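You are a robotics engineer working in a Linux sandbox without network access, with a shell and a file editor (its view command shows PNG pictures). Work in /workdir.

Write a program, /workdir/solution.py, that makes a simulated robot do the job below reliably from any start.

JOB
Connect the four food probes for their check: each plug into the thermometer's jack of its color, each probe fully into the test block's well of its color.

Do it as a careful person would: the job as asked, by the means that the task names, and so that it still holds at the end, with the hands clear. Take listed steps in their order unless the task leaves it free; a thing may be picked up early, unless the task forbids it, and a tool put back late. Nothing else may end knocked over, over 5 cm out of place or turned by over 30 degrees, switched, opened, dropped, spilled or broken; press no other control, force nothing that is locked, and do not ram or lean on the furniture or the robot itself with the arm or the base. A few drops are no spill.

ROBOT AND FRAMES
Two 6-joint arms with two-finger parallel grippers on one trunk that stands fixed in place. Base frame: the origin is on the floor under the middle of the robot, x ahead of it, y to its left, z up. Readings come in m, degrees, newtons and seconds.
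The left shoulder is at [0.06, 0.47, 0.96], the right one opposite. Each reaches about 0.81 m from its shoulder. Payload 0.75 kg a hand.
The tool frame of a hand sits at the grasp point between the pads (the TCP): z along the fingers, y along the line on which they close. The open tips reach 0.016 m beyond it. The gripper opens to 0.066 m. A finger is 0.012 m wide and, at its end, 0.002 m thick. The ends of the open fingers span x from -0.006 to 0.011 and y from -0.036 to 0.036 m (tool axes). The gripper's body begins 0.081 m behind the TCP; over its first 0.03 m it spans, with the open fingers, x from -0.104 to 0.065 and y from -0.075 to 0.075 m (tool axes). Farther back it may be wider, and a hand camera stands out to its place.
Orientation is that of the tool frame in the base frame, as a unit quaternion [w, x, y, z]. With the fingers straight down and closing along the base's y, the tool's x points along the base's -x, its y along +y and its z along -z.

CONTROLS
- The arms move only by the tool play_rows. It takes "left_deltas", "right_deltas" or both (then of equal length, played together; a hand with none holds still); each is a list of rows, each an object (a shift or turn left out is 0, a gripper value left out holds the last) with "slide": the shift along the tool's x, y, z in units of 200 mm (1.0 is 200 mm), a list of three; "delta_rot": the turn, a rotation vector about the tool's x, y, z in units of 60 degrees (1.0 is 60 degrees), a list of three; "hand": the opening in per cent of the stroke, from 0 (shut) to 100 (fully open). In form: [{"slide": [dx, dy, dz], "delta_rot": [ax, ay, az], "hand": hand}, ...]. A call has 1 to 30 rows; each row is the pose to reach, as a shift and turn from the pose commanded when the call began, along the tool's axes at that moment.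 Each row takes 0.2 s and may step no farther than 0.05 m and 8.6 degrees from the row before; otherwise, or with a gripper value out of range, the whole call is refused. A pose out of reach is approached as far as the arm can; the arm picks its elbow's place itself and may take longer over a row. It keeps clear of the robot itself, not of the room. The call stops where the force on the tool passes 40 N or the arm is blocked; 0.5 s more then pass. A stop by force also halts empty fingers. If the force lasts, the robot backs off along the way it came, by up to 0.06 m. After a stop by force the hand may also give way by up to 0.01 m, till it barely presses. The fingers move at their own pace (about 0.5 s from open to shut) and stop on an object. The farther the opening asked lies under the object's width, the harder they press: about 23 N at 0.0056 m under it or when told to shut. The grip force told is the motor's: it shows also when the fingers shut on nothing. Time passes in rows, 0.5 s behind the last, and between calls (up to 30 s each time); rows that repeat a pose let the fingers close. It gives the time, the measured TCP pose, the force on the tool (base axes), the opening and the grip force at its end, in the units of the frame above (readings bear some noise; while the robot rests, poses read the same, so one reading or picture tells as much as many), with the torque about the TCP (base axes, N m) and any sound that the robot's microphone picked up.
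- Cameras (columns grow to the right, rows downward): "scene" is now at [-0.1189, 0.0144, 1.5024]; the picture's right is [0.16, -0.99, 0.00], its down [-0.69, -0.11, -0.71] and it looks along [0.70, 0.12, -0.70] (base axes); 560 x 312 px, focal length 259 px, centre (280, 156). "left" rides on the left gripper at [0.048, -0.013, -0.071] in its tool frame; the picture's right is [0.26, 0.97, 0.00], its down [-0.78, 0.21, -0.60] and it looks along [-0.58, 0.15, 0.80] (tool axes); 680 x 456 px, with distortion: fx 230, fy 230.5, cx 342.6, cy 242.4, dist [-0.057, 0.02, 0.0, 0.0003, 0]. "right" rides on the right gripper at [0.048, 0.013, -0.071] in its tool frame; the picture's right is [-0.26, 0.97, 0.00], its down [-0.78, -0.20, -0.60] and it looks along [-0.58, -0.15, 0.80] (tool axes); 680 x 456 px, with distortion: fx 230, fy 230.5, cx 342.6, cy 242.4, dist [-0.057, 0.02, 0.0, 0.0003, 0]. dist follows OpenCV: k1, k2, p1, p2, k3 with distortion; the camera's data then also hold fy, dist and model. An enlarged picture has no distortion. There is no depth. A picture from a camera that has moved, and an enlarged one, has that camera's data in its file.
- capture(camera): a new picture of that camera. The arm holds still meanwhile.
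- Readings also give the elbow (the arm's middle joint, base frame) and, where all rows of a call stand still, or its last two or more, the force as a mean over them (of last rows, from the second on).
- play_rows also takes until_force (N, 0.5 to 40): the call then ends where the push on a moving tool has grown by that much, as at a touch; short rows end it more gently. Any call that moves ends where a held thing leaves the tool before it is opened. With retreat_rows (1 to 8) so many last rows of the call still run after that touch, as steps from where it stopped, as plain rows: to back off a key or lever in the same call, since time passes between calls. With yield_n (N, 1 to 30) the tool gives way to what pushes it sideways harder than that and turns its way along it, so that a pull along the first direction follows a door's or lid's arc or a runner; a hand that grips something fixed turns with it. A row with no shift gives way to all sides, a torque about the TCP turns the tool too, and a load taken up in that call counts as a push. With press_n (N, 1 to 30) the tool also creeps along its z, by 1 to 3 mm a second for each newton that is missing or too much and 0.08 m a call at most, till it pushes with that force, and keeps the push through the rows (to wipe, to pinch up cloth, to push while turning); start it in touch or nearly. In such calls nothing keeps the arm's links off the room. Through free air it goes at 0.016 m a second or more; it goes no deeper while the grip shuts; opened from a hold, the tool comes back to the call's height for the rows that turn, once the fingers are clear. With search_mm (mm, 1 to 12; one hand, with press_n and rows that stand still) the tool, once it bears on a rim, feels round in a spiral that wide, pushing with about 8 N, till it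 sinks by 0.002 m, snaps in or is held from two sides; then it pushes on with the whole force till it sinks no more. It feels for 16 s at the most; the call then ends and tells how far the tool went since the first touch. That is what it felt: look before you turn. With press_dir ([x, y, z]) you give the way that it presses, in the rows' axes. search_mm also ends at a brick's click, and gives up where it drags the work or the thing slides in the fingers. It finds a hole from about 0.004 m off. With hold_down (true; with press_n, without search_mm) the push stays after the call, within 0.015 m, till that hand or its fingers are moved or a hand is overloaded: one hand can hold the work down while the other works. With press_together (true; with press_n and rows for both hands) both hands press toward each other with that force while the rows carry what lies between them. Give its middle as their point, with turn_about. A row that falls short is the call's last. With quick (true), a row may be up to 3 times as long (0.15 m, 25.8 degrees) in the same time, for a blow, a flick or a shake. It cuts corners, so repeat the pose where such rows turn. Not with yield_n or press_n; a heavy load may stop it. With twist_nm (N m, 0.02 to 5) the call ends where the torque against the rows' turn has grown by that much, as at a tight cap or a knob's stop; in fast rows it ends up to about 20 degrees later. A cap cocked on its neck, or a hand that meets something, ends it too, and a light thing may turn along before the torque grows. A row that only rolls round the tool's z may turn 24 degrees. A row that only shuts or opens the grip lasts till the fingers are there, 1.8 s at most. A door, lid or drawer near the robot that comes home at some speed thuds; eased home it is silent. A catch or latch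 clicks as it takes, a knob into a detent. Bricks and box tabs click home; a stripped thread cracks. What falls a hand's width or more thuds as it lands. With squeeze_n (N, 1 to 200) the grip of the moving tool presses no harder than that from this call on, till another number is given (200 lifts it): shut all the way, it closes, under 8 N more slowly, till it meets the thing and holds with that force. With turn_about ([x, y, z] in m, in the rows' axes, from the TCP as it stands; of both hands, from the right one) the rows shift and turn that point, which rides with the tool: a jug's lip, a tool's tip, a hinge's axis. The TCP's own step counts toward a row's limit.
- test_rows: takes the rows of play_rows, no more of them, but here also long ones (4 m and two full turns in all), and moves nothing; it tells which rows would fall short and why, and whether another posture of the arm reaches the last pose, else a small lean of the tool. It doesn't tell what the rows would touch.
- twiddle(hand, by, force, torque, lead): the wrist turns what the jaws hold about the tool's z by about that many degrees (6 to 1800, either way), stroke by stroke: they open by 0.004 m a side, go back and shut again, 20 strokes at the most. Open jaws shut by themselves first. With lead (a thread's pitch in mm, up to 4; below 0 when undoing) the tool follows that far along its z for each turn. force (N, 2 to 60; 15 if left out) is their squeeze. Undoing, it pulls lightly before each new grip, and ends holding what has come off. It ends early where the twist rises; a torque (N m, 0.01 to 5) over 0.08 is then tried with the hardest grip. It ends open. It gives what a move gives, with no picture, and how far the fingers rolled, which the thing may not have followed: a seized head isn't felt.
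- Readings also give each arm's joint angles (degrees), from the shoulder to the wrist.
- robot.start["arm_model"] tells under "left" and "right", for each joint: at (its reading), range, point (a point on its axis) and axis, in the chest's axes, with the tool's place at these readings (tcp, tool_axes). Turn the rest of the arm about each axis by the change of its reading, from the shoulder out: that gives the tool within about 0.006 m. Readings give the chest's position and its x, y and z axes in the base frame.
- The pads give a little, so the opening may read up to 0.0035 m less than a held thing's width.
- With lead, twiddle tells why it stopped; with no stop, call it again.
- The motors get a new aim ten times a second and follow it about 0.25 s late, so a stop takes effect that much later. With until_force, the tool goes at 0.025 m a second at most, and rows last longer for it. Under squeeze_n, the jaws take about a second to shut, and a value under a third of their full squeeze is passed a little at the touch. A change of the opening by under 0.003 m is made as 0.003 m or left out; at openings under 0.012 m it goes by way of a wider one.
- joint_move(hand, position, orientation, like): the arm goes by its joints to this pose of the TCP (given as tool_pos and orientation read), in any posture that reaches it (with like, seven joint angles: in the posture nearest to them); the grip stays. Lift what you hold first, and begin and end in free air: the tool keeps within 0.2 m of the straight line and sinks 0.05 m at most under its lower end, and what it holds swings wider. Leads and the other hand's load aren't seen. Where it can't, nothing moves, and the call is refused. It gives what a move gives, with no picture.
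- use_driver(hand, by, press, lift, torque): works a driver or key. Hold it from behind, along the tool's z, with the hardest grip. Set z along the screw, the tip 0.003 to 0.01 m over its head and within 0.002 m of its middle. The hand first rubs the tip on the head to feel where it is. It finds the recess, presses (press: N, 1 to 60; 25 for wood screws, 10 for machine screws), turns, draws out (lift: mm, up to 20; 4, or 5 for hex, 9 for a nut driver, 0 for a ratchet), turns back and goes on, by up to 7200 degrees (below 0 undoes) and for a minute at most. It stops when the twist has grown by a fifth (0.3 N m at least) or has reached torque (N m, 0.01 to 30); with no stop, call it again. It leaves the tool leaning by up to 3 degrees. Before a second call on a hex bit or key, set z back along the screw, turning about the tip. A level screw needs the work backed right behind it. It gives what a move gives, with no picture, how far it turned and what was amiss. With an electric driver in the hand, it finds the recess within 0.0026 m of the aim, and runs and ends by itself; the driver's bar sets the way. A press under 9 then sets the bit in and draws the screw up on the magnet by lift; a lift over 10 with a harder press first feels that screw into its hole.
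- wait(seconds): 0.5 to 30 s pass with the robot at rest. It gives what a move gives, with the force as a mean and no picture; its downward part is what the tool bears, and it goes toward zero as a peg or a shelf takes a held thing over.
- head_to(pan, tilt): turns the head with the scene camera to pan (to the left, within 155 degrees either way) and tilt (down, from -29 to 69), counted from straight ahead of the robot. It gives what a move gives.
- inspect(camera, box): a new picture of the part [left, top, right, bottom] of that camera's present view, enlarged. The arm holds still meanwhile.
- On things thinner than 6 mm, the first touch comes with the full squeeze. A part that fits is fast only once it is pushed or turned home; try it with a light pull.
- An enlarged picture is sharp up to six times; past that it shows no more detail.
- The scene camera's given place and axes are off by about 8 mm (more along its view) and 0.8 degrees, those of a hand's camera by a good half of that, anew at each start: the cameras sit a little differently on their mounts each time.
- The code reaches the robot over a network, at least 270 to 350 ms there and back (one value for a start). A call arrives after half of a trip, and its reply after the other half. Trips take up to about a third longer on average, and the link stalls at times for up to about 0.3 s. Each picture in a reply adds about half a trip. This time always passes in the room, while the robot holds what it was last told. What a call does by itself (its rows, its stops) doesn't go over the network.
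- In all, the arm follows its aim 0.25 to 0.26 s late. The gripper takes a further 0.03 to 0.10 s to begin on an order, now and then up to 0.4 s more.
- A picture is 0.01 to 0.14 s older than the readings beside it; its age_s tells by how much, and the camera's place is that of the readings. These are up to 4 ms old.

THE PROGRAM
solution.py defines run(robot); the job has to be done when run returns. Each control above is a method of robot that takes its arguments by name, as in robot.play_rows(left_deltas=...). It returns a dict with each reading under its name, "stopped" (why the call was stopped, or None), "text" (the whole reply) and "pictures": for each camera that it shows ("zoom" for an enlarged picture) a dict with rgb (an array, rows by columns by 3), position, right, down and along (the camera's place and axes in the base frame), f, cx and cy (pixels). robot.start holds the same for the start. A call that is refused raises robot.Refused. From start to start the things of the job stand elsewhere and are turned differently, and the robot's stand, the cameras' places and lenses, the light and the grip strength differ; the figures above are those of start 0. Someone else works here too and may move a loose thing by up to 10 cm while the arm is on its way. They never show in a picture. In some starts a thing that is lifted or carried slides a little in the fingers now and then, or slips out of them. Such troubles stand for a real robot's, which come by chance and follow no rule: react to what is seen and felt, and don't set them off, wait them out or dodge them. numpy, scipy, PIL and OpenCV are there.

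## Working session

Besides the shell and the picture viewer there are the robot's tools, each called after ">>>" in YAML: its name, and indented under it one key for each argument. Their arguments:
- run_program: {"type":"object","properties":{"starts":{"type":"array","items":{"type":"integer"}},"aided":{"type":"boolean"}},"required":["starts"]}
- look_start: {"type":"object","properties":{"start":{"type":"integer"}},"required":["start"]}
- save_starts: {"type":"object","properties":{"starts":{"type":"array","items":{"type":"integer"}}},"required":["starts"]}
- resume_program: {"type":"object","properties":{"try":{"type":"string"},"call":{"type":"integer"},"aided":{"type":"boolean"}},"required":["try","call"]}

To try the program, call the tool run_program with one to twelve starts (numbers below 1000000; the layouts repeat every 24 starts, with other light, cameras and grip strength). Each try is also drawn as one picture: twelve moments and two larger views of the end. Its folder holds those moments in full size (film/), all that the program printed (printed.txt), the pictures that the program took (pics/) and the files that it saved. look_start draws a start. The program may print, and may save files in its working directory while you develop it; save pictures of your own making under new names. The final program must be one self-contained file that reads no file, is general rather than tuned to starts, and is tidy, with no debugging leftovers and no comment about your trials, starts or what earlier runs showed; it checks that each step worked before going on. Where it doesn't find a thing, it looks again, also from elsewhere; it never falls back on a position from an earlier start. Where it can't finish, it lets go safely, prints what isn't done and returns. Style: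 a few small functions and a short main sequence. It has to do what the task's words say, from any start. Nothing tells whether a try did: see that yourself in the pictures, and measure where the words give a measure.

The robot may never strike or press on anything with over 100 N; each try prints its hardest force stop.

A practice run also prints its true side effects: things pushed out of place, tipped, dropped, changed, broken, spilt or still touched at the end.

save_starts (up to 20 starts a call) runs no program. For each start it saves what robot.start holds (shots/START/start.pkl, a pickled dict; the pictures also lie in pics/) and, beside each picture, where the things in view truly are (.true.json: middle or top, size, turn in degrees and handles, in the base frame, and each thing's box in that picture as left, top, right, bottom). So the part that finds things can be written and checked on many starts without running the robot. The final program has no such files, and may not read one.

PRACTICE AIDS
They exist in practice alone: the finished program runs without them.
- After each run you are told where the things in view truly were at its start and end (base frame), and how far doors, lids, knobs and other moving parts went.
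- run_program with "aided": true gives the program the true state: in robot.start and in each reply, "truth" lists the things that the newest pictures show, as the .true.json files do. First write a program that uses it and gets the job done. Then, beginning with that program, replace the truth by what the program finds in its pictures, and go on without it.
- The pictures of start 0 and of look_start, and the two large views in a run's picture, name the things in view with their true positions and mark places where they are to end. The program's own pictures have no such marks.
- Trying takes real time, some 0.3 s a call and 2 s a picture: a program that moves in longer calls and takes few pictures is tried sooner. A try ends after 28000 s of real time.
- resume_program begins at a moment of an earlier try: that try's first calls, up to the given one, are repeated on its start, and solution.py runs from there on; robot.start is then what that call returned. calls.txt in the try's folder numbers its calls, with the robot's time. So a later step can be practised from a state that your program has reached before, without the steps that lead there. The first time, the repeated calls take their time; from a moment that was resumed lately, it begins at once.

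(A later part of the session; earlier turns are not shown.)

```bash
cd /workdir && ls && wc -l src/*.py && cat release.sh build.sh && cat src/c_arm.py
```

```text
an1.py
an10.py
an11.py
an12.py
an2.py
an3.py
an4.py
an5.py
an6.py
an7.py
an8.py
an9.py
build.sh
dev
hook.pkl
lg.py
m.py
mk2.sh
mkr.sh
mkx.sh
mont.py
o1.txt
o2.txt
ov.py
pics
release.sh
release040.py
release048.py
runs
rv.py
shots
show.py
sm.py
solution.py
src
src020
src021
src024
src026
src033
src037
src040
src047
src048
src052
start0
sv.py
t1.py
t10.py
t11.py
t12.py
t13.py
t14.py
t15.py
t16.py
t17.py
t18.py
t19.py
t2.py
t20.py
t21.py
t22.py
t23.py
t24.py
t25.py
t26.py
t27.py
t28.py
t29.py
t3.py
t30.py
t31.py
t32.py
t33.py
t34.py
t35.py
t36.py
t37.py
t38.py
t39.py
t4.py
t40.py
t41.py
t42.py
t5.py
t6.py
t7.py
t8.py
t9.py
t_box.py
t_cal.py
t_cmp.py
t_cr.py
t_fing.py
t_hin.py
t_hook.py
t_hook2.py
t_in.py
t_lag.py
t_lift.py
t_tips.py
t_txt.py
t_yaw.py
vw.py
zs.py
  253 src/a_vision.py
  115 src/b_things.py
  236 src/c_arm.py
  104 src/d_survey.py
  440 src/e_job.py
  112 src/f_main.py
   29 src/z_dev.py
 1289 total
#!/bin/bash
cd /workdir; cat src/[a-y]_*.py | grep -v '# DEV$' > ${1:-solution.py}; python3 -c "import ast;ast.parse(open('${1:-solution.py}').read())"
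#!/bin/bash
cd /workdir; cat src/[a-y]_*.py $1 src/z_dev.py > solution.py; python3 -c "import ast;ast.parse(open('solution.py').read())"


# The arms

DOWN = np.diag([-1.0, 1.0, -1.0])
ARM, HAND = 0.606, 0.2
LEAD = 0.068  # how far a call may leave the aim ahead of the tool, so that the robot keeps it
OPEN, FINGERTIP = 0.066, np.array([-0.005, 0, 0.016])
JOINTS, STIFFNESS = [0, 1, 3, 4, 5, 6], (80, 260, 260, 80, 160, 11)


def path(start, goal, step):
    """Poses that lead straight from start to goal."""
    shift, turn = goal[:3, 3] - start[:3, 3], twist(goal @ inv(start))[3:]
    n = int(max(1, np.ceil(np.linalg.norm(shift) / step), np.ceil(np.linalg.norm(turn) / np.radians(7.5))))
    return [moved(turned(start, turn * i / n), shift * i / n) for i in range(1, n + 1)]


class Arm:
    """One arm: its readings, the pose it was last told (aim) and its camera."""

    def __init__(self, robot, name):
        self.robot, self.name = robot, name
        self.side = 1 if name == "left" else -1
        self.shoulder = np.array([0.06, 0.47 * self.side, 0.96])
        self.offset, self.skew = np.zeros(3), np.eye(3)
        self.read(robot.start)
        self.aim = self.pose
        self.camera = View(robot.start["pictures"][name])
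        self.mount = self.given_mount = inv(self.pose) @ self.camera.pose
        model = robot.start["arm_model"][name]
        self.zero, self.axes = np.radians(model["at"])[JOINTS], unit(np.array(model["axis"])[JOINTS])
        self.pivots = np.array(model["point"])[JOINTS] + robot.start["chest position"]
        self.hold, self.calibrated, self.partner = None, False, None

    def read(self, reply):
        w, x, y, z = reply[self.name + "_orientation"]
        turn = Rotation.from_quat([x, y, z, w]).as_matrix()
        self.pose = self.corrected(frame(turn, reply[self.name + "_tool_pos"]))
        self.force = np.array(reply.get(self.name + "_mean force", reply[self.name + "_ft_force"]))
        self.angles = np.radians(reply[self.name + "_joint angles"])[JOINTS]
        self.gap = reply[self.name + "_finger_gap"]
        self.heard = str(reply.get("heard", ""))

    def corrected(self, pose):
        return frame(self.skew @ pose[:3, :3], pose[:3, 3] + self.offset)

    def as_read(self, pose):
        return frame(self.skew.T @ pose[:3, :3], pose[:3, 3] - self.offset)

    def correct(self, pose):
        """Takes this to be the tool's true pose, and corrects all further readings alike."""
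        reading, aim = self.as_read(self.pose), self.as_read(self.aim)
        self.offset, self.skew = pose[:3, 3] - reading[:3, 3], pose[:3, :3] @ reading[:3, :3].T
        self.pose, self.aim = pose, self.corrected(aim)

    def posture(self, pose):
        """For a pose of the tool: the way from shoulder to wrist, and the wrist's bend and roll in degrees."""
        pose = self.as_read(pose)
        way = apply(pose, -HAND * Z) - self.shoulder
        length = np.linalg.norm(way)
        slope = np.arcsin(way[2] / length) - np.arccos(min(length / ARM, 1))
        forearm = (np.cos(slope) * unit(way * [1, 1, 0]) + np.sin(slope) * Z) @ pose[:3, :3]
        return way, np.degrees(np.arccos(forearm[2])), np.degrees(np.arctan2(forearm[1], -forearm[0]))

    def spare(self, pose):
        """How much reach is left at a pose; below 0 where the arm can't take it."""
        way, bend, roll = self.posture(pose)
        return min(ARM - np.linalg.norm(way), (126 - bend) * 0.003, (175 - abs(roll)) * 0.003)

    def drawn_in(self, pose, spare):
        """The pose, shifted toward the shoulder if it leaves less reach than this."""
        way = self.posture(pose)[0]
        flat = np.linalg.norm(way[:2])
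        return moved(pose, way * [1, 1, 0] * min(0, np.sqrt((ARM - spare) ** 2 - way[2] ** 2) / flat - 1))

    def leaning(self, aim, force):
        """The aim at which the soft joints push with this force where they would else come to rest."""
        motion, give = np.eye(4), np.eye(4)
        for axis, pivot, angle, stiffness in zip(self.axes, self.pivots, self.angles - self.zero, STIFFNESS):
            way, at = motion[:3, :3] @ axis, apply(motion, pivot) + self.offset
            give = give @ turned(np.eye(4), way * (np.cross(way, self.pose[:3, 3] - at) @ force) / stiffness, at)
            motion = motion @ turned(np.eye(4), axis * angle, pivot)
        return give @ aim

    def play(self, poses, gap=None, thrust=False):
        """Moves through these poses. Only a thrust may be stopped on the way."""
        for first in range(0, len(poses), 30):
            aims = [self.drawn_in(pose, 0.002) for pose in poses[first:first + 30]]
            steps = [twist(inv(self.as_read(self.aim)) @ self.as_read(aim)) for aim in aims]
            grip = {} if gap is None else {"hand": float(100 * gap / OPEN)}
            rows = [{"slide": (step[:3] / 0.2).tolist(), "delta_rot": (np.degrees(step[3:]) / 60).tolist(), **grip}
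                    for step in steps]
            try:
                reply = self.robot.play_rows(**{self.name + "_deltas": rows}, quick=thrust)
            except self.robot.Refused as refusal:
                raise Trouble(refusal) from refusal
            self.read(reply)
            self.aim = self.pose if reply["stopped"] else aims[-1]
            if f"({self.partner.name} hand)" in str(reply["stopped"]):
                self.partner.read(reply)
                self.partner.aim = self.partner.pose
            if reply["stopped"]: say("STOP", reply["stopped"], self.gap, self.force)  # DEV
            if self.hold is not None and self.gap < 0.008:
                self.hold = None
                raise Trouble("it slipped out of the fingers")
            if reply["stopped"] and not thrust:
                raise Trouble(reply["stopped"])

    def go(self, *goals, step=0.035, gap=None):
        legs = zip((self.aim, *goals), goals)
        self.play([pose for start, goal in legs for pose in path(start, goal, step)], gap)

    def travel(self, goal, gap=None):
        """A long move, which turns the wrist the way round that its joint allows."""
        via = []
        if abs(self.posture(self.aim)[2] - self.posture(goal)[2]) > 160:
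            middle = (self.aim[:3, 3] + goal[:3, 3]) / 2
            out = middle - self.shoulder
            via = [turned(frame(DOWN, middle), Z * np.arctan2(out[1], out[0]))]
        self.go(*via, self.drawn_in(goal, 0.008), gap=gap)

    @property
    def lag(self):
        return self.aim @ inv(self.pose)

    def distance_to(self, pose):
        return np.linalg.norm((pose - self.pose)[:3, 3])

    def settle(self, goal, within):
        """Goes to a pose and makes up for the joints' lag, unless the tool comes to bear on something."""
        for _ in range(4):
            self.go(self.lag @ goal, step=0.008)
            say("settle", mm(inv(goal) @ self.pose), self.force)  # DEV
            if np.all(np.abs((inv(goal) @ self.pose)[:3, 3]) < within) or self.force[2] > 8:
                return

    def close_in(self, aim, way):
        """Comes up to an aim along a fixed way, so that the joints lag as they did the last time."""
        back = moved(aim, -0.028 * way)
        self.play(path(self.aim, back, 0.02) + [back] + path(back, aim, 0.006))

    def set_gap(self, gap):
        self.play([self.aim] * 3, gap)

    def park(self):
        """Moves out of the way. If it comes to rest far off, the robot's aim is taken anew from the readings."""
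        spot = frame(DOWN, [0.25, 0.52 * self.side, 1.15])
        if np.abs(self.aim - spot).max() > 1e-3:
            self.travel(spot)
        if self.distance_to(self.aim) > 0.025:
            self.aim = self.pose
            self.travel(spot)

    def look(self, points, margin):
        """An enlarged picture of the hand's camera that shows these points."""
        camera = self.camera
        camera.pose = self.pose @ self.mount
        pixels = np.clip(camera.project(points), 0, camera.size)
        half = camera.size / 2 * np.clip(np.max((np.ptp(pixels, axis=0) + 2 * margin) / camera.size), 1 / 6, 1)
        middle = np.clip((pixels.max(0) + pixels.min(0)) / 2, half, camera.size - half)
        box = np.r_[middle - half, middle + half].round().tolist()
        view = View(self.robot.inspect(camera=self.name, box=box)["pictures"]["zoom"])
        self.pose = self.corrected(view.pose @ inv(self.given_mount))
        view.pose = self.pose @ self.mount
        return view

    def fingers(self):
        """The fingers as solids, the one nearer to the camera first."""
        return [apply(self.pose, solid) for solid in finger_solids(self.gap)][::self.side]

    def find_fingertips(self):
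        """Learns where the camera truly sits, from the open fingertips. Tells whether it saw them."""
        view = self.look(apply(self.pose, grid([0], (-0.035, 0.035), [0.014])), 45)
        view.pose, outline = self.mount, finger_outline(self.gap)
        marks = [("dark", points - side * 0.0007 * outs, side)
                 for _, points, outs in outline(view.eye) for side in (-1, 1)]
        guesses = [frame(shift=unit(0.016 * Z - view.eye) * depth) for depth in np.arange(-0.012, 0.013, 0.003)]
        pose, _ = seek(view, marks, guesses, 0.02, 0.0008)
        pose, share = fit(view, outline, [pose], 0.005, 0.01, (14, 10, 6, 4, 3, 3))
        note("fingers", view, outline, pose, share=share)  # DEV
        if share > 0.5:
            self.mount, self.calibrated = inv(pose) @ self.mount, True
        return self.calibrated


class Push:
    """A straight push, which starts from where the arm rests."""

    def __init__(self, arm, way):
        self.arm, self.way = arm, way
        self.aim, self.start, self.idle = arm.aim, arm.pose[:3, 3], arm.force
        self.gone, self.snapped, self.astray = 0, False, False

    def ahead(self, step, force):
        return self.arm.leaning(moved(self.aim, self.way * (self.gone + step)), self.way * force)

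    def play(self, poses, thrust=False):
        """Gives how much farther these poses took the tool."""
        self.arm.play(poses, thrust=thrust)
        shift = self.arm.pose[:3, 3] - self.start
        before, self.gone = self.gone, shift @ self.way
        self.astray = np.linalg.norm(shift - self.gone * self.way) > 0.006
        self.snapped |= "snap" in self.arm.heard
        say("push", np.round((self.arm.pose[:3, 3] - self.start) * 1e3, 1), self.arm.force - self.idle, self.arm.heard, round(self.arm.spare(self.arm.aim), 3))  # DEV
        return self.gone - before

    def on(self, distance, force, step):
        """Pushes on in steps till it has gone that far, is held up against that force or hears a snap."""
        load = lean = 0
        while self.gone < distance and max(load, lean - 6) < force and not self.snapped:
            aim = self.ahead(step, lean)
            if self.arm.distance_to(aim) > LEAD:
                return
            gain = self.play(path(self.arm.aim, aim, 0.008))
            load = max((self.idle - self.arm.force) @ self.way, 0)
            lean = load if gain > step / 3 else lean + 2.5

    def thrust(self, force):
        """A short, firm push that ends in a light one. Gives how much farther it took the tool."""
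        rise = [self.ahead(0.004, lean) for lean in np.linspace(8, force, 2 + force // 18)]
        say("thrust", force)  # DEV
        return self.play(path(self.arm.aim, rise[0], 0.04) + rise[1:] + rise[-1:] + rise[::-1], thrust=True)

    def home(self, distance, most=55):
        """Thrusts, more firmly after each that gains little, till it hears the snap. Gives the last force."""
        force = 15
        while self.gone < distance and force <= min(most, 55) and not (self.snapped or self.astray):
            if self.thrust(force) < 0.003 and not self.snapped:
                force += 5
        return force

    def ease(self):
        """Stays where it has got to, without pushing."""
        self.arm.go(moved(self.aim, self.arm.pose[:3, 3] - self.start), step=0.01)
        say("ease", np.round((self.arm.pose[:3, 3] - self.start) * 1e3, 1), self.arm.force - self.idle)  # DEV
```

```bash
cd /workdir && cat src/e_job.py src/f_main.py
```

```text
# Choosing a hand and its tilt

TOO_FAR = 120


def grasp(end, pitch, at=-0.005):
    """The tool's pose in the frame of an end, leaning back by pitch, with the fingertips just over the counter."""
    pitch = np.radians(pitch)
    beyond = (end.width / 2 - 0.0015 - 0.005 * abs(np.sin(pitch))) / np.cos(pitch)
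    return frame(-Y * pitch, X * at) @ frame(DOWN, Z * (0.016 - beyond))


def sidestep(end, boxes):
    """The turn about a loose end's pin that keeps the fingers' backs off a box close behind it."""
    places = [apply(inv(box.pose), end.pose[:3, 3]) for box in boxes]
    room = min((-x for x, y, _ in places if abs(y) < 0.11), default=1)
    roll = np.radians(22) * ramp(-room, -0.048, -0.026) * end.pose[0, 1]
    return frame(X * roll, Z * abs(roll) * end.opening / 3)


def best_roll(arm, end, hold):
    """The turn about the pin with which this hand best reaches the socket, and what it costs."""
    def cost(roll):
        spare = arm.spare(end.socket @ frame(X * np.radians(roll)) @ end.home @ inv(hold))
        return abs(roll) + 3 * max(abs(roll) - 20, 0) + 5000 * max(0.024 - spare, 0)
    roll = min(range(-30, 31, 5), key=cost)
    return frame(X * np.radians(roll)), cost(roll)


def best_pitch(arm, end):
    """The pitch of this hand that suits both the place of an end and its socket, and what it costs."""
    def cost(pitch):
        tool = grasp(end, pitch)
        return (min(best_roll(arm, end, inv(tool))[1], TOO_FAR) + abs(pitch - 12)
                + 8000 * max(0.016 - arm.spare(end.pose @ tool), 0))
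    pitch = min(range(6, 37, 3), key=cost)
    return pitch, cost(pitch)


# Measuring with a hand's camera


def crowding(view, end, points):
    """How much of the other leads' colours is seen at these points."""
    return sum(view.shows(colour, points, hidden=0).mean() for colour in COLOURS if colour != end.colour)


def sight_end(arm, end, span):
    """Finds a loose end under the hand. Gives the picture."""
    around = apply(end.pose, end.body + np.sign(end.body) * [span, span, 0])
    view = arm.look(around, 10).without(arm.fingers()).uncovered(end.colour)
    pose, _ = seek(view, end.marks, turns(end.pose, 20, 10), span, span / 15)
    guesses = [guess @ frame(X * roll) for guess in along_sight(view, pose, (-0.012, 0, 0.012))
               for roll in np.radians([0, -25, 25, 45])]
    pose, share = fit(view, end.outline, guesses, 0.015, 0.1)
    note("end", view, end.outline, pose, share=share)  # DEV
    say("end", mm(inv(end.pose) @ pose))  # DEV
    if share < 0.4:
        end.mistaken = True
        raise Trouble("it is not where it was")
    end.pose = levelled(pose)
    return view


def is_reversed(view, end):
    """Whether the lead leaves an end where its pin was thought to be."""
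    view = view.without([apply(end.pose, end.body.clip(-end.length / 2))])
    tail = grid(-end.length / 2 - np.array([0.006, 0.009, 0.012, 0.015]), np.linspace(-0.004, 0.004, 9), (-0.003, 0))
    back, front = (view.shows(end.colour, apply(end.pose, way * tail).reshape(4, -1, 3), hidden=0).max(1).mean()
                   for way in ([1, 1, 1], [-1, 1, 1]))
    say("tail", round(float(back), 2), round(float(front), 2))  # DEV
    return front > back + 0.4


def best_grip(view, end):
    """The place along a loose end that leaves the fingers most room. After a failure another is preferred."""
    grips = np.roll(end.grips or End.GRIPS[end.kind], -end.failures)
    room = grid(np.linspace(-0.008, 0.008, 9), np.linspace(-0.016, 0.016, 17), (-0.003, 0.007, 0.017))
    top = grid(np.linspace(-0.009, 0.009, 10), np.linspace(-0.005, 0.005, 5), [end.width / 2 + 0.002])
    say("top", [round(float(crowding(view, end, apply(end.pose, top + X * at))), 2) for at in grips])  # DEV
    say("crowd", grips, [round(float(crowding(view, end, apply(end.pose, room + X * at))), 2) for at in grips])  # DEV
    return min(grips, key=lambda at: 3 * abs(at - grips[0])
               + sum(crowding(view, end, apply(end.pose, points + X * at)) for points in (room, top)))


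def sight_box(arm, box):
    """Finds a box before the empty hand, and takes from it where the hand truly is."""
    view = arm.look(apply(box.pose, Box.CORNERS * [0.3, 1.2, 1.5]), 15).without(arm.fingers())
    pose, _ = seek(view, box.marks(), [moved(box.pose, Z * z) for z in (-0.01, 0, 0.01)], 0.045, 0.003)
    pose, share = fit(view, box.outline(), along_sight(view, pose, (-0.015, 0, 0.015)), 0.02, 0.1)
    note("box", view, box.outline(), pose, share=share)  # DEV
    true, reading = box.pose @ inv(pose) @ arm.pose, arm.as_read(arm.pose)
    if share < 0.45 or np.linalg.norm(twist(true @ inv(reading))[3:]) > 0.16:
        arm.correct(reading)
        raise Trouble("the box is not where it was")
    arm.correct(true)
    say("box", mm(inv(box.pose) @ pose), "offset", np.round(arm.offset * 1e3), "skew", mm(frame(arm.skew)))  # DEV


def centred(arm):
    """The pose of the held end, set midway between the fingers. Blur shows it a little toward the farther one."""
    return arm.pose @ moved(arm.hold, Y * (0.0003 * arm.side - arm.hold[1, 3]))


def sight_hold(arm, end):
    """Measures how the fingers hold an end, and sees that no other lead came along."""
    view = arm.look(apply(centred(arm), end.body), 25).without(arm.fingers()[:1])
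    slips = grid((0, -0.005, 0.005), (0, -0.004, 0.004), (0, -0.2, 0.2))
    guesses = [centred(arm) @ frame(Y * tilt, [x, 0, z]) for x, z, tilt in slips]
    held, share = fit(view, end.outline, guesses, [0.005, 0.0001, 0.005], [0.01, 0.08, 0.01], (16, 9, 5, 3, 3))
    note("held", view, end.outline, held, share=share, gap=arm.gap * 1e3)  # DEV
    say("hold", mm(inv(arm.hold) @ inv(arm.pose) @ held))  # DEV
    if share < 0.25:
        raise Trouble("it does not show in the fingers")
    arm.hold = inv(arm.pose) @ held
    along, _, up = apply(inv(arm.hold), 0.016 * Z)
    say("tips", round(along * 1e3, 1), round(up * 1e3, 1))  # DEV
    if not (-0.0085 < up < 0.003 and abs(along) < end.length / 2 - 0.001 and abs(arm.hold[2, 0]) < 0.75):
        raise Trouble("it does not sit well in the fingers")
    top = grid(np.arange(inv(arm.hold)[0, 3] - 0.005, end.length / 2, 0.001), np.linspace(-0.005, 0.005, 7), [0])
    top, pin = top + Z * end.width / 2, grid(np.arange(end.length / 2 + 0.001, end.tip[0] - 0.002, 0.001), [0], [0])
    if crowding(view, end, apply(held, top)) > 0.08 or crowding(view, end, apply(held, pin)) > 0.05:
        raise Trouble("another lead is caught on it")


def find_socket(view, end, socket, known):
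    """Where an end's socket is. If its place is known and the fingers hide most of it, that is only touched up."""
    outline = end.box.outline(end.box.places[end.colour])
    guesses = [socket] if known else [socket, seek(view, Box.marks_of(end.colour), [socket], 0.012, 0.001)[0]]
    guesses = [pose for guess in guesses for pose in along_sight(view, guess, (-0.006, 0, 0.006))]
    found, share = fit(view, outline, guesses, 0.008, 0.005 if known else 0.02)
    note("socket", view, outline, found, share=share)  # DEV
    if share > 0.52:
        return found
    if not known:
        raise Trouble("its socket is not where it was")
    return fit(view, outline, [socket], 0.0007, 0.002, (5, 3, 3))[0]


def sight_pin(arm, end, socket, known=True):
    """Measures the socket and the held end in one picture. Gives the socket, and the pin's tip in its frame."""
    around = np.vstack([apply(centred(arm), end.body), apply(socket, ring(0.016, 8)), apply(socket, Box.LABEL)])
    view = arm.look(around, 10).without(arm.fingers()[:1])
    held = centred(arm)
    past = view.without([*arm.fingers(), apply(held, end.body), apply(held, end.needle)])
    socket = find_socket(past, end, socket, known)
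    outline = end.outline_before(inv(held) @ socket)
    guesses = [held @ frame(shift=[x, 0, -x]) for x in (0, -0.0015, 0.0015)]
    held, share = fit(view, outline, guesses, [0.003, 0.0001, 0.003], [0.01, 0.03, 0.01], (16, 10, 6, 4, 3, 3))
    note("pin", view, outline, held, share=share)  # DEV
    say("pin", mm(inv(socket) @ held @ frame(shift=end.tip)), "slip", mm(inv(arm.hold) @ inv(arm.pose) @ held), round(NOTES[-2]["share"], 2), round(share, 2))  # DEV
    if share < 0.2:
        raise Trouble("it does not show in the fingers")
    arm.hold = inv(arm.pose) @ held
    return socket, apply(inv(socket) @ held, end.tip)


# The steps


def calibrate(arm, box):
    """Shows the open fingertips to the hand's camera against the counter, unless that is done."""
    if arm.calibrated:
        return
    for back, aside in ((0.10, 0.06), (0.08, 0), (0.12, 0.1)):
        arm.travel(frame(DOWN, apply(box.pose, [-back, aside * arm.side, 0.06])), gap=OPEN)
        if arm.find_fingertips():
            return
    raise Trouble(f"the {arm.name} fingertips do not show")


def back_up(arm, box, spot, way):
    """Slides a light box back with the shut fingers till the ledge behind it holds it. Gives where that is."""
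    def before(back, up):
        tips = frame(Z * 0.6 * bearing, spot - way * back + Z * up) @ frame(-Y * np.radians(40))
        return tips @ frame(DOWN) @ frame(shift=-FINGERTIP)
    bearing = np.arctan2(*(spot - arm.shoulder)[1::-1])
    calibrate(arm, box)
    arm.travel(before(0.07, 0.045), gap=OPEN)
    sight_box(arm, box)
    arm.set_gap(0)
    arm.settle(before(0.04, 0.01), 0.004)
    arm.close_in(arm.lag @ before(0.008, 0.01), way)
    push = Push(arm, way)
    try:
        push.on(0.13, 18, 0.005)
    finally:
        push.ease()
        rest = apply(arm.pose, FINGERTIP)[0]
        arm.go(moved(arm.aim, -0.02 * way), moved(arm.aim, 0.08 * Z - 0.05 * way), step=0.02)
    return rest


def take_bearings(arm, end):
    """Looks at the box from over the socket, with the arm posed as it will be there."""
    calibrate(arm, end.box)
    tool = grasp(end, best_pitch(arm, end)[0])
    roll, _ = best_roll(arm, end, inv(tool))
    arm.travel(end.socket @ frame(shift=[-0.05, 0, 0.075]) @ roll @ tool, gap=OPEN)
    sight_box(arm, end.box)


def grip(arm, end, goal, widest):
    """Sinks the open fingers round an end and closes them; higher up if they pinch more than its body."""
    for rise in (0, 0.003, 0.005):
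        arm.settle(moved(goal, rise * Z), (0.004, 0.003, 0.0012))
        if arm.pose[2, 3] > goal[2, 3] + 0.007 or arm.force[2] > 18:
            if end.short is None:
                arm.set_gap(0.056)  # drags aside what a fingertip rests on
            raise Trouble("something lies in the fingers' way")
        arm.set_gap(0)
        say("gap", arm.gap)  # DEV
        if arm.gap < end.width - 0.0035:
            raise Trouble("the fingers missed it")
        if arm.gap < widest:
            arm.hold = inv(arm.pose) @ end.pose
            return
        arm.set_gap(end.opening)
    raise Trouble("the fingers did not get it alone")


def look_over(arm, end, boxes):
    """Brings the hand over a loose end, the right way round. Gives the grasp for it."""
    for _ in range(2):
        pitch, _ = best_pitch(arm, end)
        over = end.pose @ sidestep(end, boxes) @ grasp(end, pitch)
        arm.travel(moved(over, 0.1 * Z), gap=end.opening)
        arm.go(moved(over, 0.07 * Z))
        view = sight_end(arm, end, 0.04 if end.failures else 0.025)
        if not is_reversed(view, end):
            return grasp(end, pitch, best_grip(view, end))
        end.pose = turned(end.pose, np.pi * Z)
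    raise Trouble("it does not show which way it points")


def pick(arm, end, boxes):
    """Takes a loose end, and draws its pin out from under whatever lies on it."""
    tool, lean = look_over(arm, end, boxes), sidestep(end, boxes)
    say("lean", mm(lean))  # DEV
    lag = arm.lag
    for _ in range(3):
        arm.go(*[lag @ moved(end.pose @ lean @ tool, up * Z) for up in (0.05, 0.02)], step=0.015)
        sight_end(arm, end, 0.012)
        lag = (lag + arm.lag) / 2
        say("aside", round((inv(end.pose) @ arm.pose - lean @ tool)[1, 3] * 1e3, 1))  # DEV
        if abs((inv(end.pose) @ arm.pose - lean @ tool)[1, 3]) < 0.003:
            break
    grip(arm, end, end.pose @ lean @ tool, end.width - 0.0002)
    arm.hold = arm.hold @ lean
    arm.go(moved(arm.aim, 0.018 * Z), moved(arm.aim, 0.04 * Z - (end.pin + 0.005) * end.pose[:3, 0]), step=0.015)
    sight_hold(arm, end)


def carry(arm, end):
    """Brings a held end over its socket, high enough that its lead is laid over the others."""
    roll, cost = best_roll(arm, end, arm.hold)
    arm.go(moved(arm.aim, 0.045 * Z), step=0.02)
    arm.travel(end.socket @ frame(shift=[-0.03, 0, 0.065] - end.tip) @ roll @ inv(arm.hold))
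    if cost > TOO_FAR + 30:
        raise Trouble(f"the {arm.name} hand can't reach the socket with this hold")
    sight_hold(arm, end)


def sight_line(arm, end):
    """The way in which the camera looks at the pin's tip, in the end's frame, scaled to 1 along the pin."""
    way = end.tip - (inv(arm.hold) @ arm.mount)[:3, 3]
    return way / way[0]


def is_in(tip):
    """Whether a pin's tip, given in the socket's frame, is in the hole."""
    return tip[0] > 0.004 and np.linalg.norm(tip[1:]) < 0.005


def hover(arm, end, goal, lag, back):
    """Brings the pin's tip to so far before a goal, along the camera's line of sight."""
    way = sight_line(arm, end)
    before = goal @ frame(shift=-end.tip - back * way) @ inv(arm.hold)
    arm.close_in(lag @ before, unit(goal[:3, :3] @ way))


def spot_socket(arm, end, roll):
    """Measures the socket from a little aside, where the fingers hide less of it."""
    for aside in (0.009, 0.018, 0.027):
        hover(arm, end, end.socket @ moved(roll, -aside * arm.side * Y), arm.lag, 0.012 + aside / 2)
        with contextlib.suppress(Trouble):
            return sight_pin(arm, end, end.socket, known=False)[0]
    raise Trouble("its socket does not show")


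def line_up(arm, end, socket, aim_at, lag):
    """Brings the pin's tip just before a pose in the socket's frame.

    Gives the socket, the joints' lag and the move that sets the tip on that point.
    """
    for turn in range(6):
        hover(arm, end, socket @ aim_at, lag, 0.007)
        socket, tip = sight_pin(arm, end, socket)
        lag, left = (lag + arm.lag) / 2, aim_at[:3, 3] - tip
        way = (inv(socket) @ arm.pose @ arm.hold)[:3, :3] @ sight_line(arm, end)
        miss = way * left[0] / way[0] - left
        say("miss", np.round(miss * 1e3, 1))  # DEV
        if is_in(tip):
            return socket, lag, np.zeros(3)
        if 0.003 < left[0] < 0.011 and np.linalg.norm(miss) < 0.0015 + 0.0004 * turn:
            return socket, lag, socket[:3, :3] @ left * (1 + 0.0005 / left[0])
    raise Trouble("it can't be lined up with its socket")


def enter(arm, end):
    """Feeds the pin of a held end into its socket. Gives the push that is under way."""
    roll, bias = best_roll(arm, end, arm.hold)[0], 0.0007 * arm.side * Y
    socket, lag = spot_socket(arm, end, roll), arm.lag
    for aside in np.vstack([np.zeros((3, 3)), ring(0.001, 4)]):
        socket, lag, way = line_up(arm, end, socket, moved(roll, bias + aside), lag)
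        arm.go(moved(arm.aim, way), step=0.003)
        push = Push(arm, socket[:3, 0])
        push.on(0.007, 8, 0.002)
        socket, tip = sight_pin(arm, end, socket)
        if push.snapped or is_in(tip):
            end.short, end.force = max(end.pin - tip[0], 0.003), 0
            return push
        bias = bias - 0.4 * np.clip(tip * [0, 1, 1], -0.002, 0.002)
        push.ease()
        arm.go(moved(arm.aim, 0.008 * Z - push.way * (push.gone + 0.014)), step=0.006)
    raise Trouble("its pin does not find the hole")


def seat(end, push):
    """Pushes an end whose pin is in the socket till it snaps, and once more. It must have gone the whole way."""
    limit = push.gone + end.short
    push.on(limit, 6, 0.004)
    force = push.home(limit + 0.012)
    if push.snapped:
        end.force = force
        push.thrust(force)
    left = limit - push.gone
    end.short = 0 if push.snapped and left < 0.0008 else max(left, 0.003)
    push.ease()
    if end.short != 0:
        raise Trouble("it did not go fully home")


def press(end, push):
    """Presses an end that has snapped in before right to the bottom."""
    push.on(0.01, 6, 0.004)
    push.home(0.02, end.force + 5)
    push.ease()
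    end.short = 0


def take_again(arm, end):
    """Takes hold of an end whose pin is in its socket. Gives the push to go on with."""
    tool = grasp(end, best_pitch(arm, end)[0])
    goal = end.pose @ best_roll(arm, end, inv(tool))[0] @ tool
    arm.go(*[arm.lag @ goal @ frame(shift=-Z * back) for back in (0.05, 0.02)], step=0.015, gap=end.opening)
    grip(arm, end, goal, 1.5 * end.width)
    return Push(arm, end.socket[:3, 0])


@contextlib.contextmanager
def tilted(arm, handle, boxes):
    """Holds the front of a box just off the counter by an end that is seated in it, then presses that home again."""
    say("plan", handle.name, arm.name, 0, 0, mm(np.eye(4)))  # DEV
    take_bearings(arm, handle)
    try:
        push, lift = take_again(arm, handle), Push(arm, unit(Z - 0.27 * X))
        try:
            lift.on(0.012, 18, 0.004)
            say("lifted", round(lift.gone * 1e3, 1), arm.force)  # DEV
            yield
        finally:
            arm.go(push.ahead(0.002, 8), lift.aim, step=0.006)
            press(handle, Push(arm, push.way))
    finally:
        let_go(arm, handle, boxes)
        arm.park()


def pull_free(arm, end, boxes, handle):
    """Takes an end and draws its lead out from under its box, while the other hand tilts that by a handle."""
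    room = (end.pose[1, 3] - handle.pose[1, 3]) * arm.side
    if room > 0.18:
        arm.park()
    else:
        pick(arm, end, boxes)
        arm.go(moved(arm.aim, (0.2 - room) * arm.side * Y), step=0.015)
    with tilted(arm.partner, handle, boxes):
        if arm.hold is None:
            pick(arm, end, boxes)
        arm.go(moved(arm.aim, -0.13 * X - 0.012 * Z), step=0.015)
        say("pulled", arm.force)  # DEV


def connect(arm, end, boxes, handle):
    """Seats an end. A handle is given if its lead runs under the box."""
    take_bearings(arm, end)
    if end.short is not None:
        finish = press if end.force else seat
        finish(end, take_again(arm, end))
        return
    if handle is None:
        pick(arm, end, boxes)
    else:
        pull_free(arm, end, boxes, handle)
    end.balks = 0
    carry(arm, end)
    seat(end, enter(arm, end))


def put_down(arm, end):
    """Lays a held end on the counter under the hand, clear of the box and of the counter's edge."""
    spot, face = levelled(arm.pose @ arm.hold), end.socket[0, 3]
    back = max(apply(spot, end.tip)[0] - face + 0.07, 0) + min(spot[0, 3] - face + 0.15, 0)
    spot = moved(spot, [-back, 0, COUNTER + end.width / 2 + 0.002 - spot[2, 3]])
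    spot = arm.drawn_in(spot @ inv(arm.hold), 0.025)
    arm.go(moved(arm.aim, -back * X), arm.lag @ moved(spot, 0.02 * Z), step=0.015)
    arm.settle(spot, (0.01, 0.01, 0.003))


def let_go(arm, end, boxes):
    """Leaves an end in its socket or on the counter, and lifts the hand clear.

    From the counter the hand rises toward the boxes, so that a lead that lies round a finger goes slack and drops.
    """
    if arm.hold is not None and end.short is None:
        with contextlib.suppress(Trouble):
            put_down(arm, end)
    arm.hold = None
    with contextlib.suppress(Trouble):
        arm.set_gap(np.clip(arm.gap, end.opening, OPEN))
        up, away = arm.aim @ frame(shift=-0.04 * Z), -0.03 * X
        arm.go(up, step=0.02)
        if end.short is None:
            away = (np.mean([box.pose[:3, 3] for box in boxes], 0) - 0.06 * X - arm.pose[:3, 3]) * [1, 0.4, 0]
            away *= 0.09 / max(np.linalg.norm(away), 0.09)
            arm.go(moved(up, 0.02 * Z + away), step=0.02)
        arm.go(moved(up, 0.07 * Z + away), step=0.02, gap=OPEN)


# The job

TRIES, ASKEW = 8, np.radians(4)


class Bench:
    """The arms, and what is known of the boxes and the ends."""

    def __init__(self, robot):
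        self.robot, self.arms = robot, [Arm(robot, name) for name in ("left", "right")]
        self.arms[0].partner, self.arms[1].partner = self.arms[::-1]
        self.ends = [End(kind, colour) for kind in End.SIZES for colour in COLOURS]
        self.boxes = {}
        self.rests = dict.fromkeys(End.SIZES, np.inf)  # how far back a box has to stand to bear on the ledge
        self.shoves = 0  # pushes on a box since the last work on an end

    def survey(self):
        """Finds the boxes and the ends, with the arms out of the way. Looks from elsewhere for what is missing."""
        for arm in self.arms:
            arm.park()
        for pan, most_yaw in ((0, 40), (12, 40), (-12, 80), (0, 80)):
            view = take_overview(self.robot, pan)
            self.boxes = find_boxes(view, most_yaw)
            if self.boxes:
                break
        else:
            raise Trouble("the thermometer and the test block are not both in sight")
        check_sockets(view, self.ends, self.boxes)
        find_ends(view, self.ends)
        for end in self.ends:
            end.grips = [at for at in End.GRIPS[end.kind] if not any(other.hinders(end, at) for other in self.ends)]
            end.caught &= bool(view.shows(end.colour, apply(end.box.pose, Box.FLANKS)).max() > 0.6)

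    def search(self, end):
        """Looks down on the counter from each hand, for an end that the head does not see."""
        end.pose, end.mistaken = None, False
        for arm in self.arms:
            spot = np.array([end.socket[0, 3] - 0.16, 0.25 * arm.side, 1.15])
            arm.travel(frame(-Y * np.radians(10), spot) @ frame(DOWN), gap=OPEN)
            view = arm.look(spot + grid((-0.1, 0.2), (-0.4, 0.4), [COUNTER - spot[2]]), 0)
            find_ends(view, self.ends)
            arm.park()
            if end.pose is not None:
                return
        raise Trouble("it is not in sight")

    def handles(self, end):
        """The ends that are seated in the same box."""
        return [other for other in self.ends if other.box is end.box and other.short == 0]

    def next_end(self):
        """Plugs come before probes, and sockets nearer to the other box first, so that no lead is in the way.

        An end waits for the others if it can't be picked up, needs a handle on its box or has a pin all along it.
        """
        def rank(end):
            waits = end.caught and not self.handles(end) or not end.grips
            return end.kind != "plug", end.balks // 3, waits, abs(end.socket[1, 3] - middle)
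        middle = np.mean([box.pose[1, 3] for box in self.boxes.values()])
        return min((end for end in self.ends if end.short != 0 and end.failures < TRIES), key=rank, default=None)

    def shove(self, kind):
        """Backs a box up with the nearer hand. One that has come to stand askew is pushed at its forward end."""
        box, yaw = self.boxes[kind], heading(self.boxes[kind].pose)
        spot, way = box.pose[:3, 3], X
        if abs(yaw) > ASKEW and np.isfinite(self.rests[kind]):
            spot, way = apply(box.pose, Y * 0.07 * np.sign(yaw)), box.pose[:3, 0]
        arm = min(self.arms, key=lambda arm: np.linalg.norm(arm.shoulder - spot))
        self.shoves += 1
        self.rests[kind] = back_up(arm, box, spot, way) - 0.012

    def work_on(self, end):
        """Does the next step for an end: sets its box square against the ledge, or connects it."""
        say("rest", end.kind, round(end.box.pose[0, 3] - self.rests[end.kind], 4), round(np.degrees(heading(end.box.pose))), end.caught, end.grips)  # DEV
        loose = end.box.pose[0, 3] < self.rests[end.kind] or abs(heading(end.box.pose)) > ASKEW
        if loose and self.shoves < 3:
            self.shove(end.kind)
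            return
        self.rests[end.kind] = max(self.rests[end.kind], end.box.pose[0, 3] - 0.005)
        self.shoves, end.balks = 0, end.balks + 1
        if end.pose is None or end.mistaken:
            self.search(end)
        arm = min(self.arms, key=lambda arm: best_pitch(arm, end)[1])
        say("plan", end.name, arm.name, *map(round, best_pitch(arm, end)), mm(best_roll(arm, end, inv(grasp(end, best_pitch(arm, end)[0])))[0]), "at", mm(inv(end.box.pose) @ end.pose))  # DEV
        handles = self.handles(end) if end.caught else []
        handle = min(handles, key=lambda other: other.pose[1, 3] * arm.side, default=None)
        try:
            connect(arm, end, self.boxes.values(), handle)
        finally:
            let_go(arm, end, self.boxes.values())


def run(robot):
    bench = Bench(robot)
    try:
        for _ in range(TRIES * len(bench.ends)):
            bench.survey()
            end = bench.next_end()
            if end is None:
                break
            try:
                bench.work_on(end)
            except (Trouble, robot.Refused) as trouble:
                end.failures += 1
                print(f"{end.name}: {trouble}")
                say("TROUBLE", end.name, trouble)  # DEV
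    except (Trouble, robot.Refused) as trouble:
        print(trouble)
    left = [end.name for end in bench.ends if end.short != 0]
    print("Not connected: " + ", ".join(left) if left else "All plugs and probes are seated.")
```

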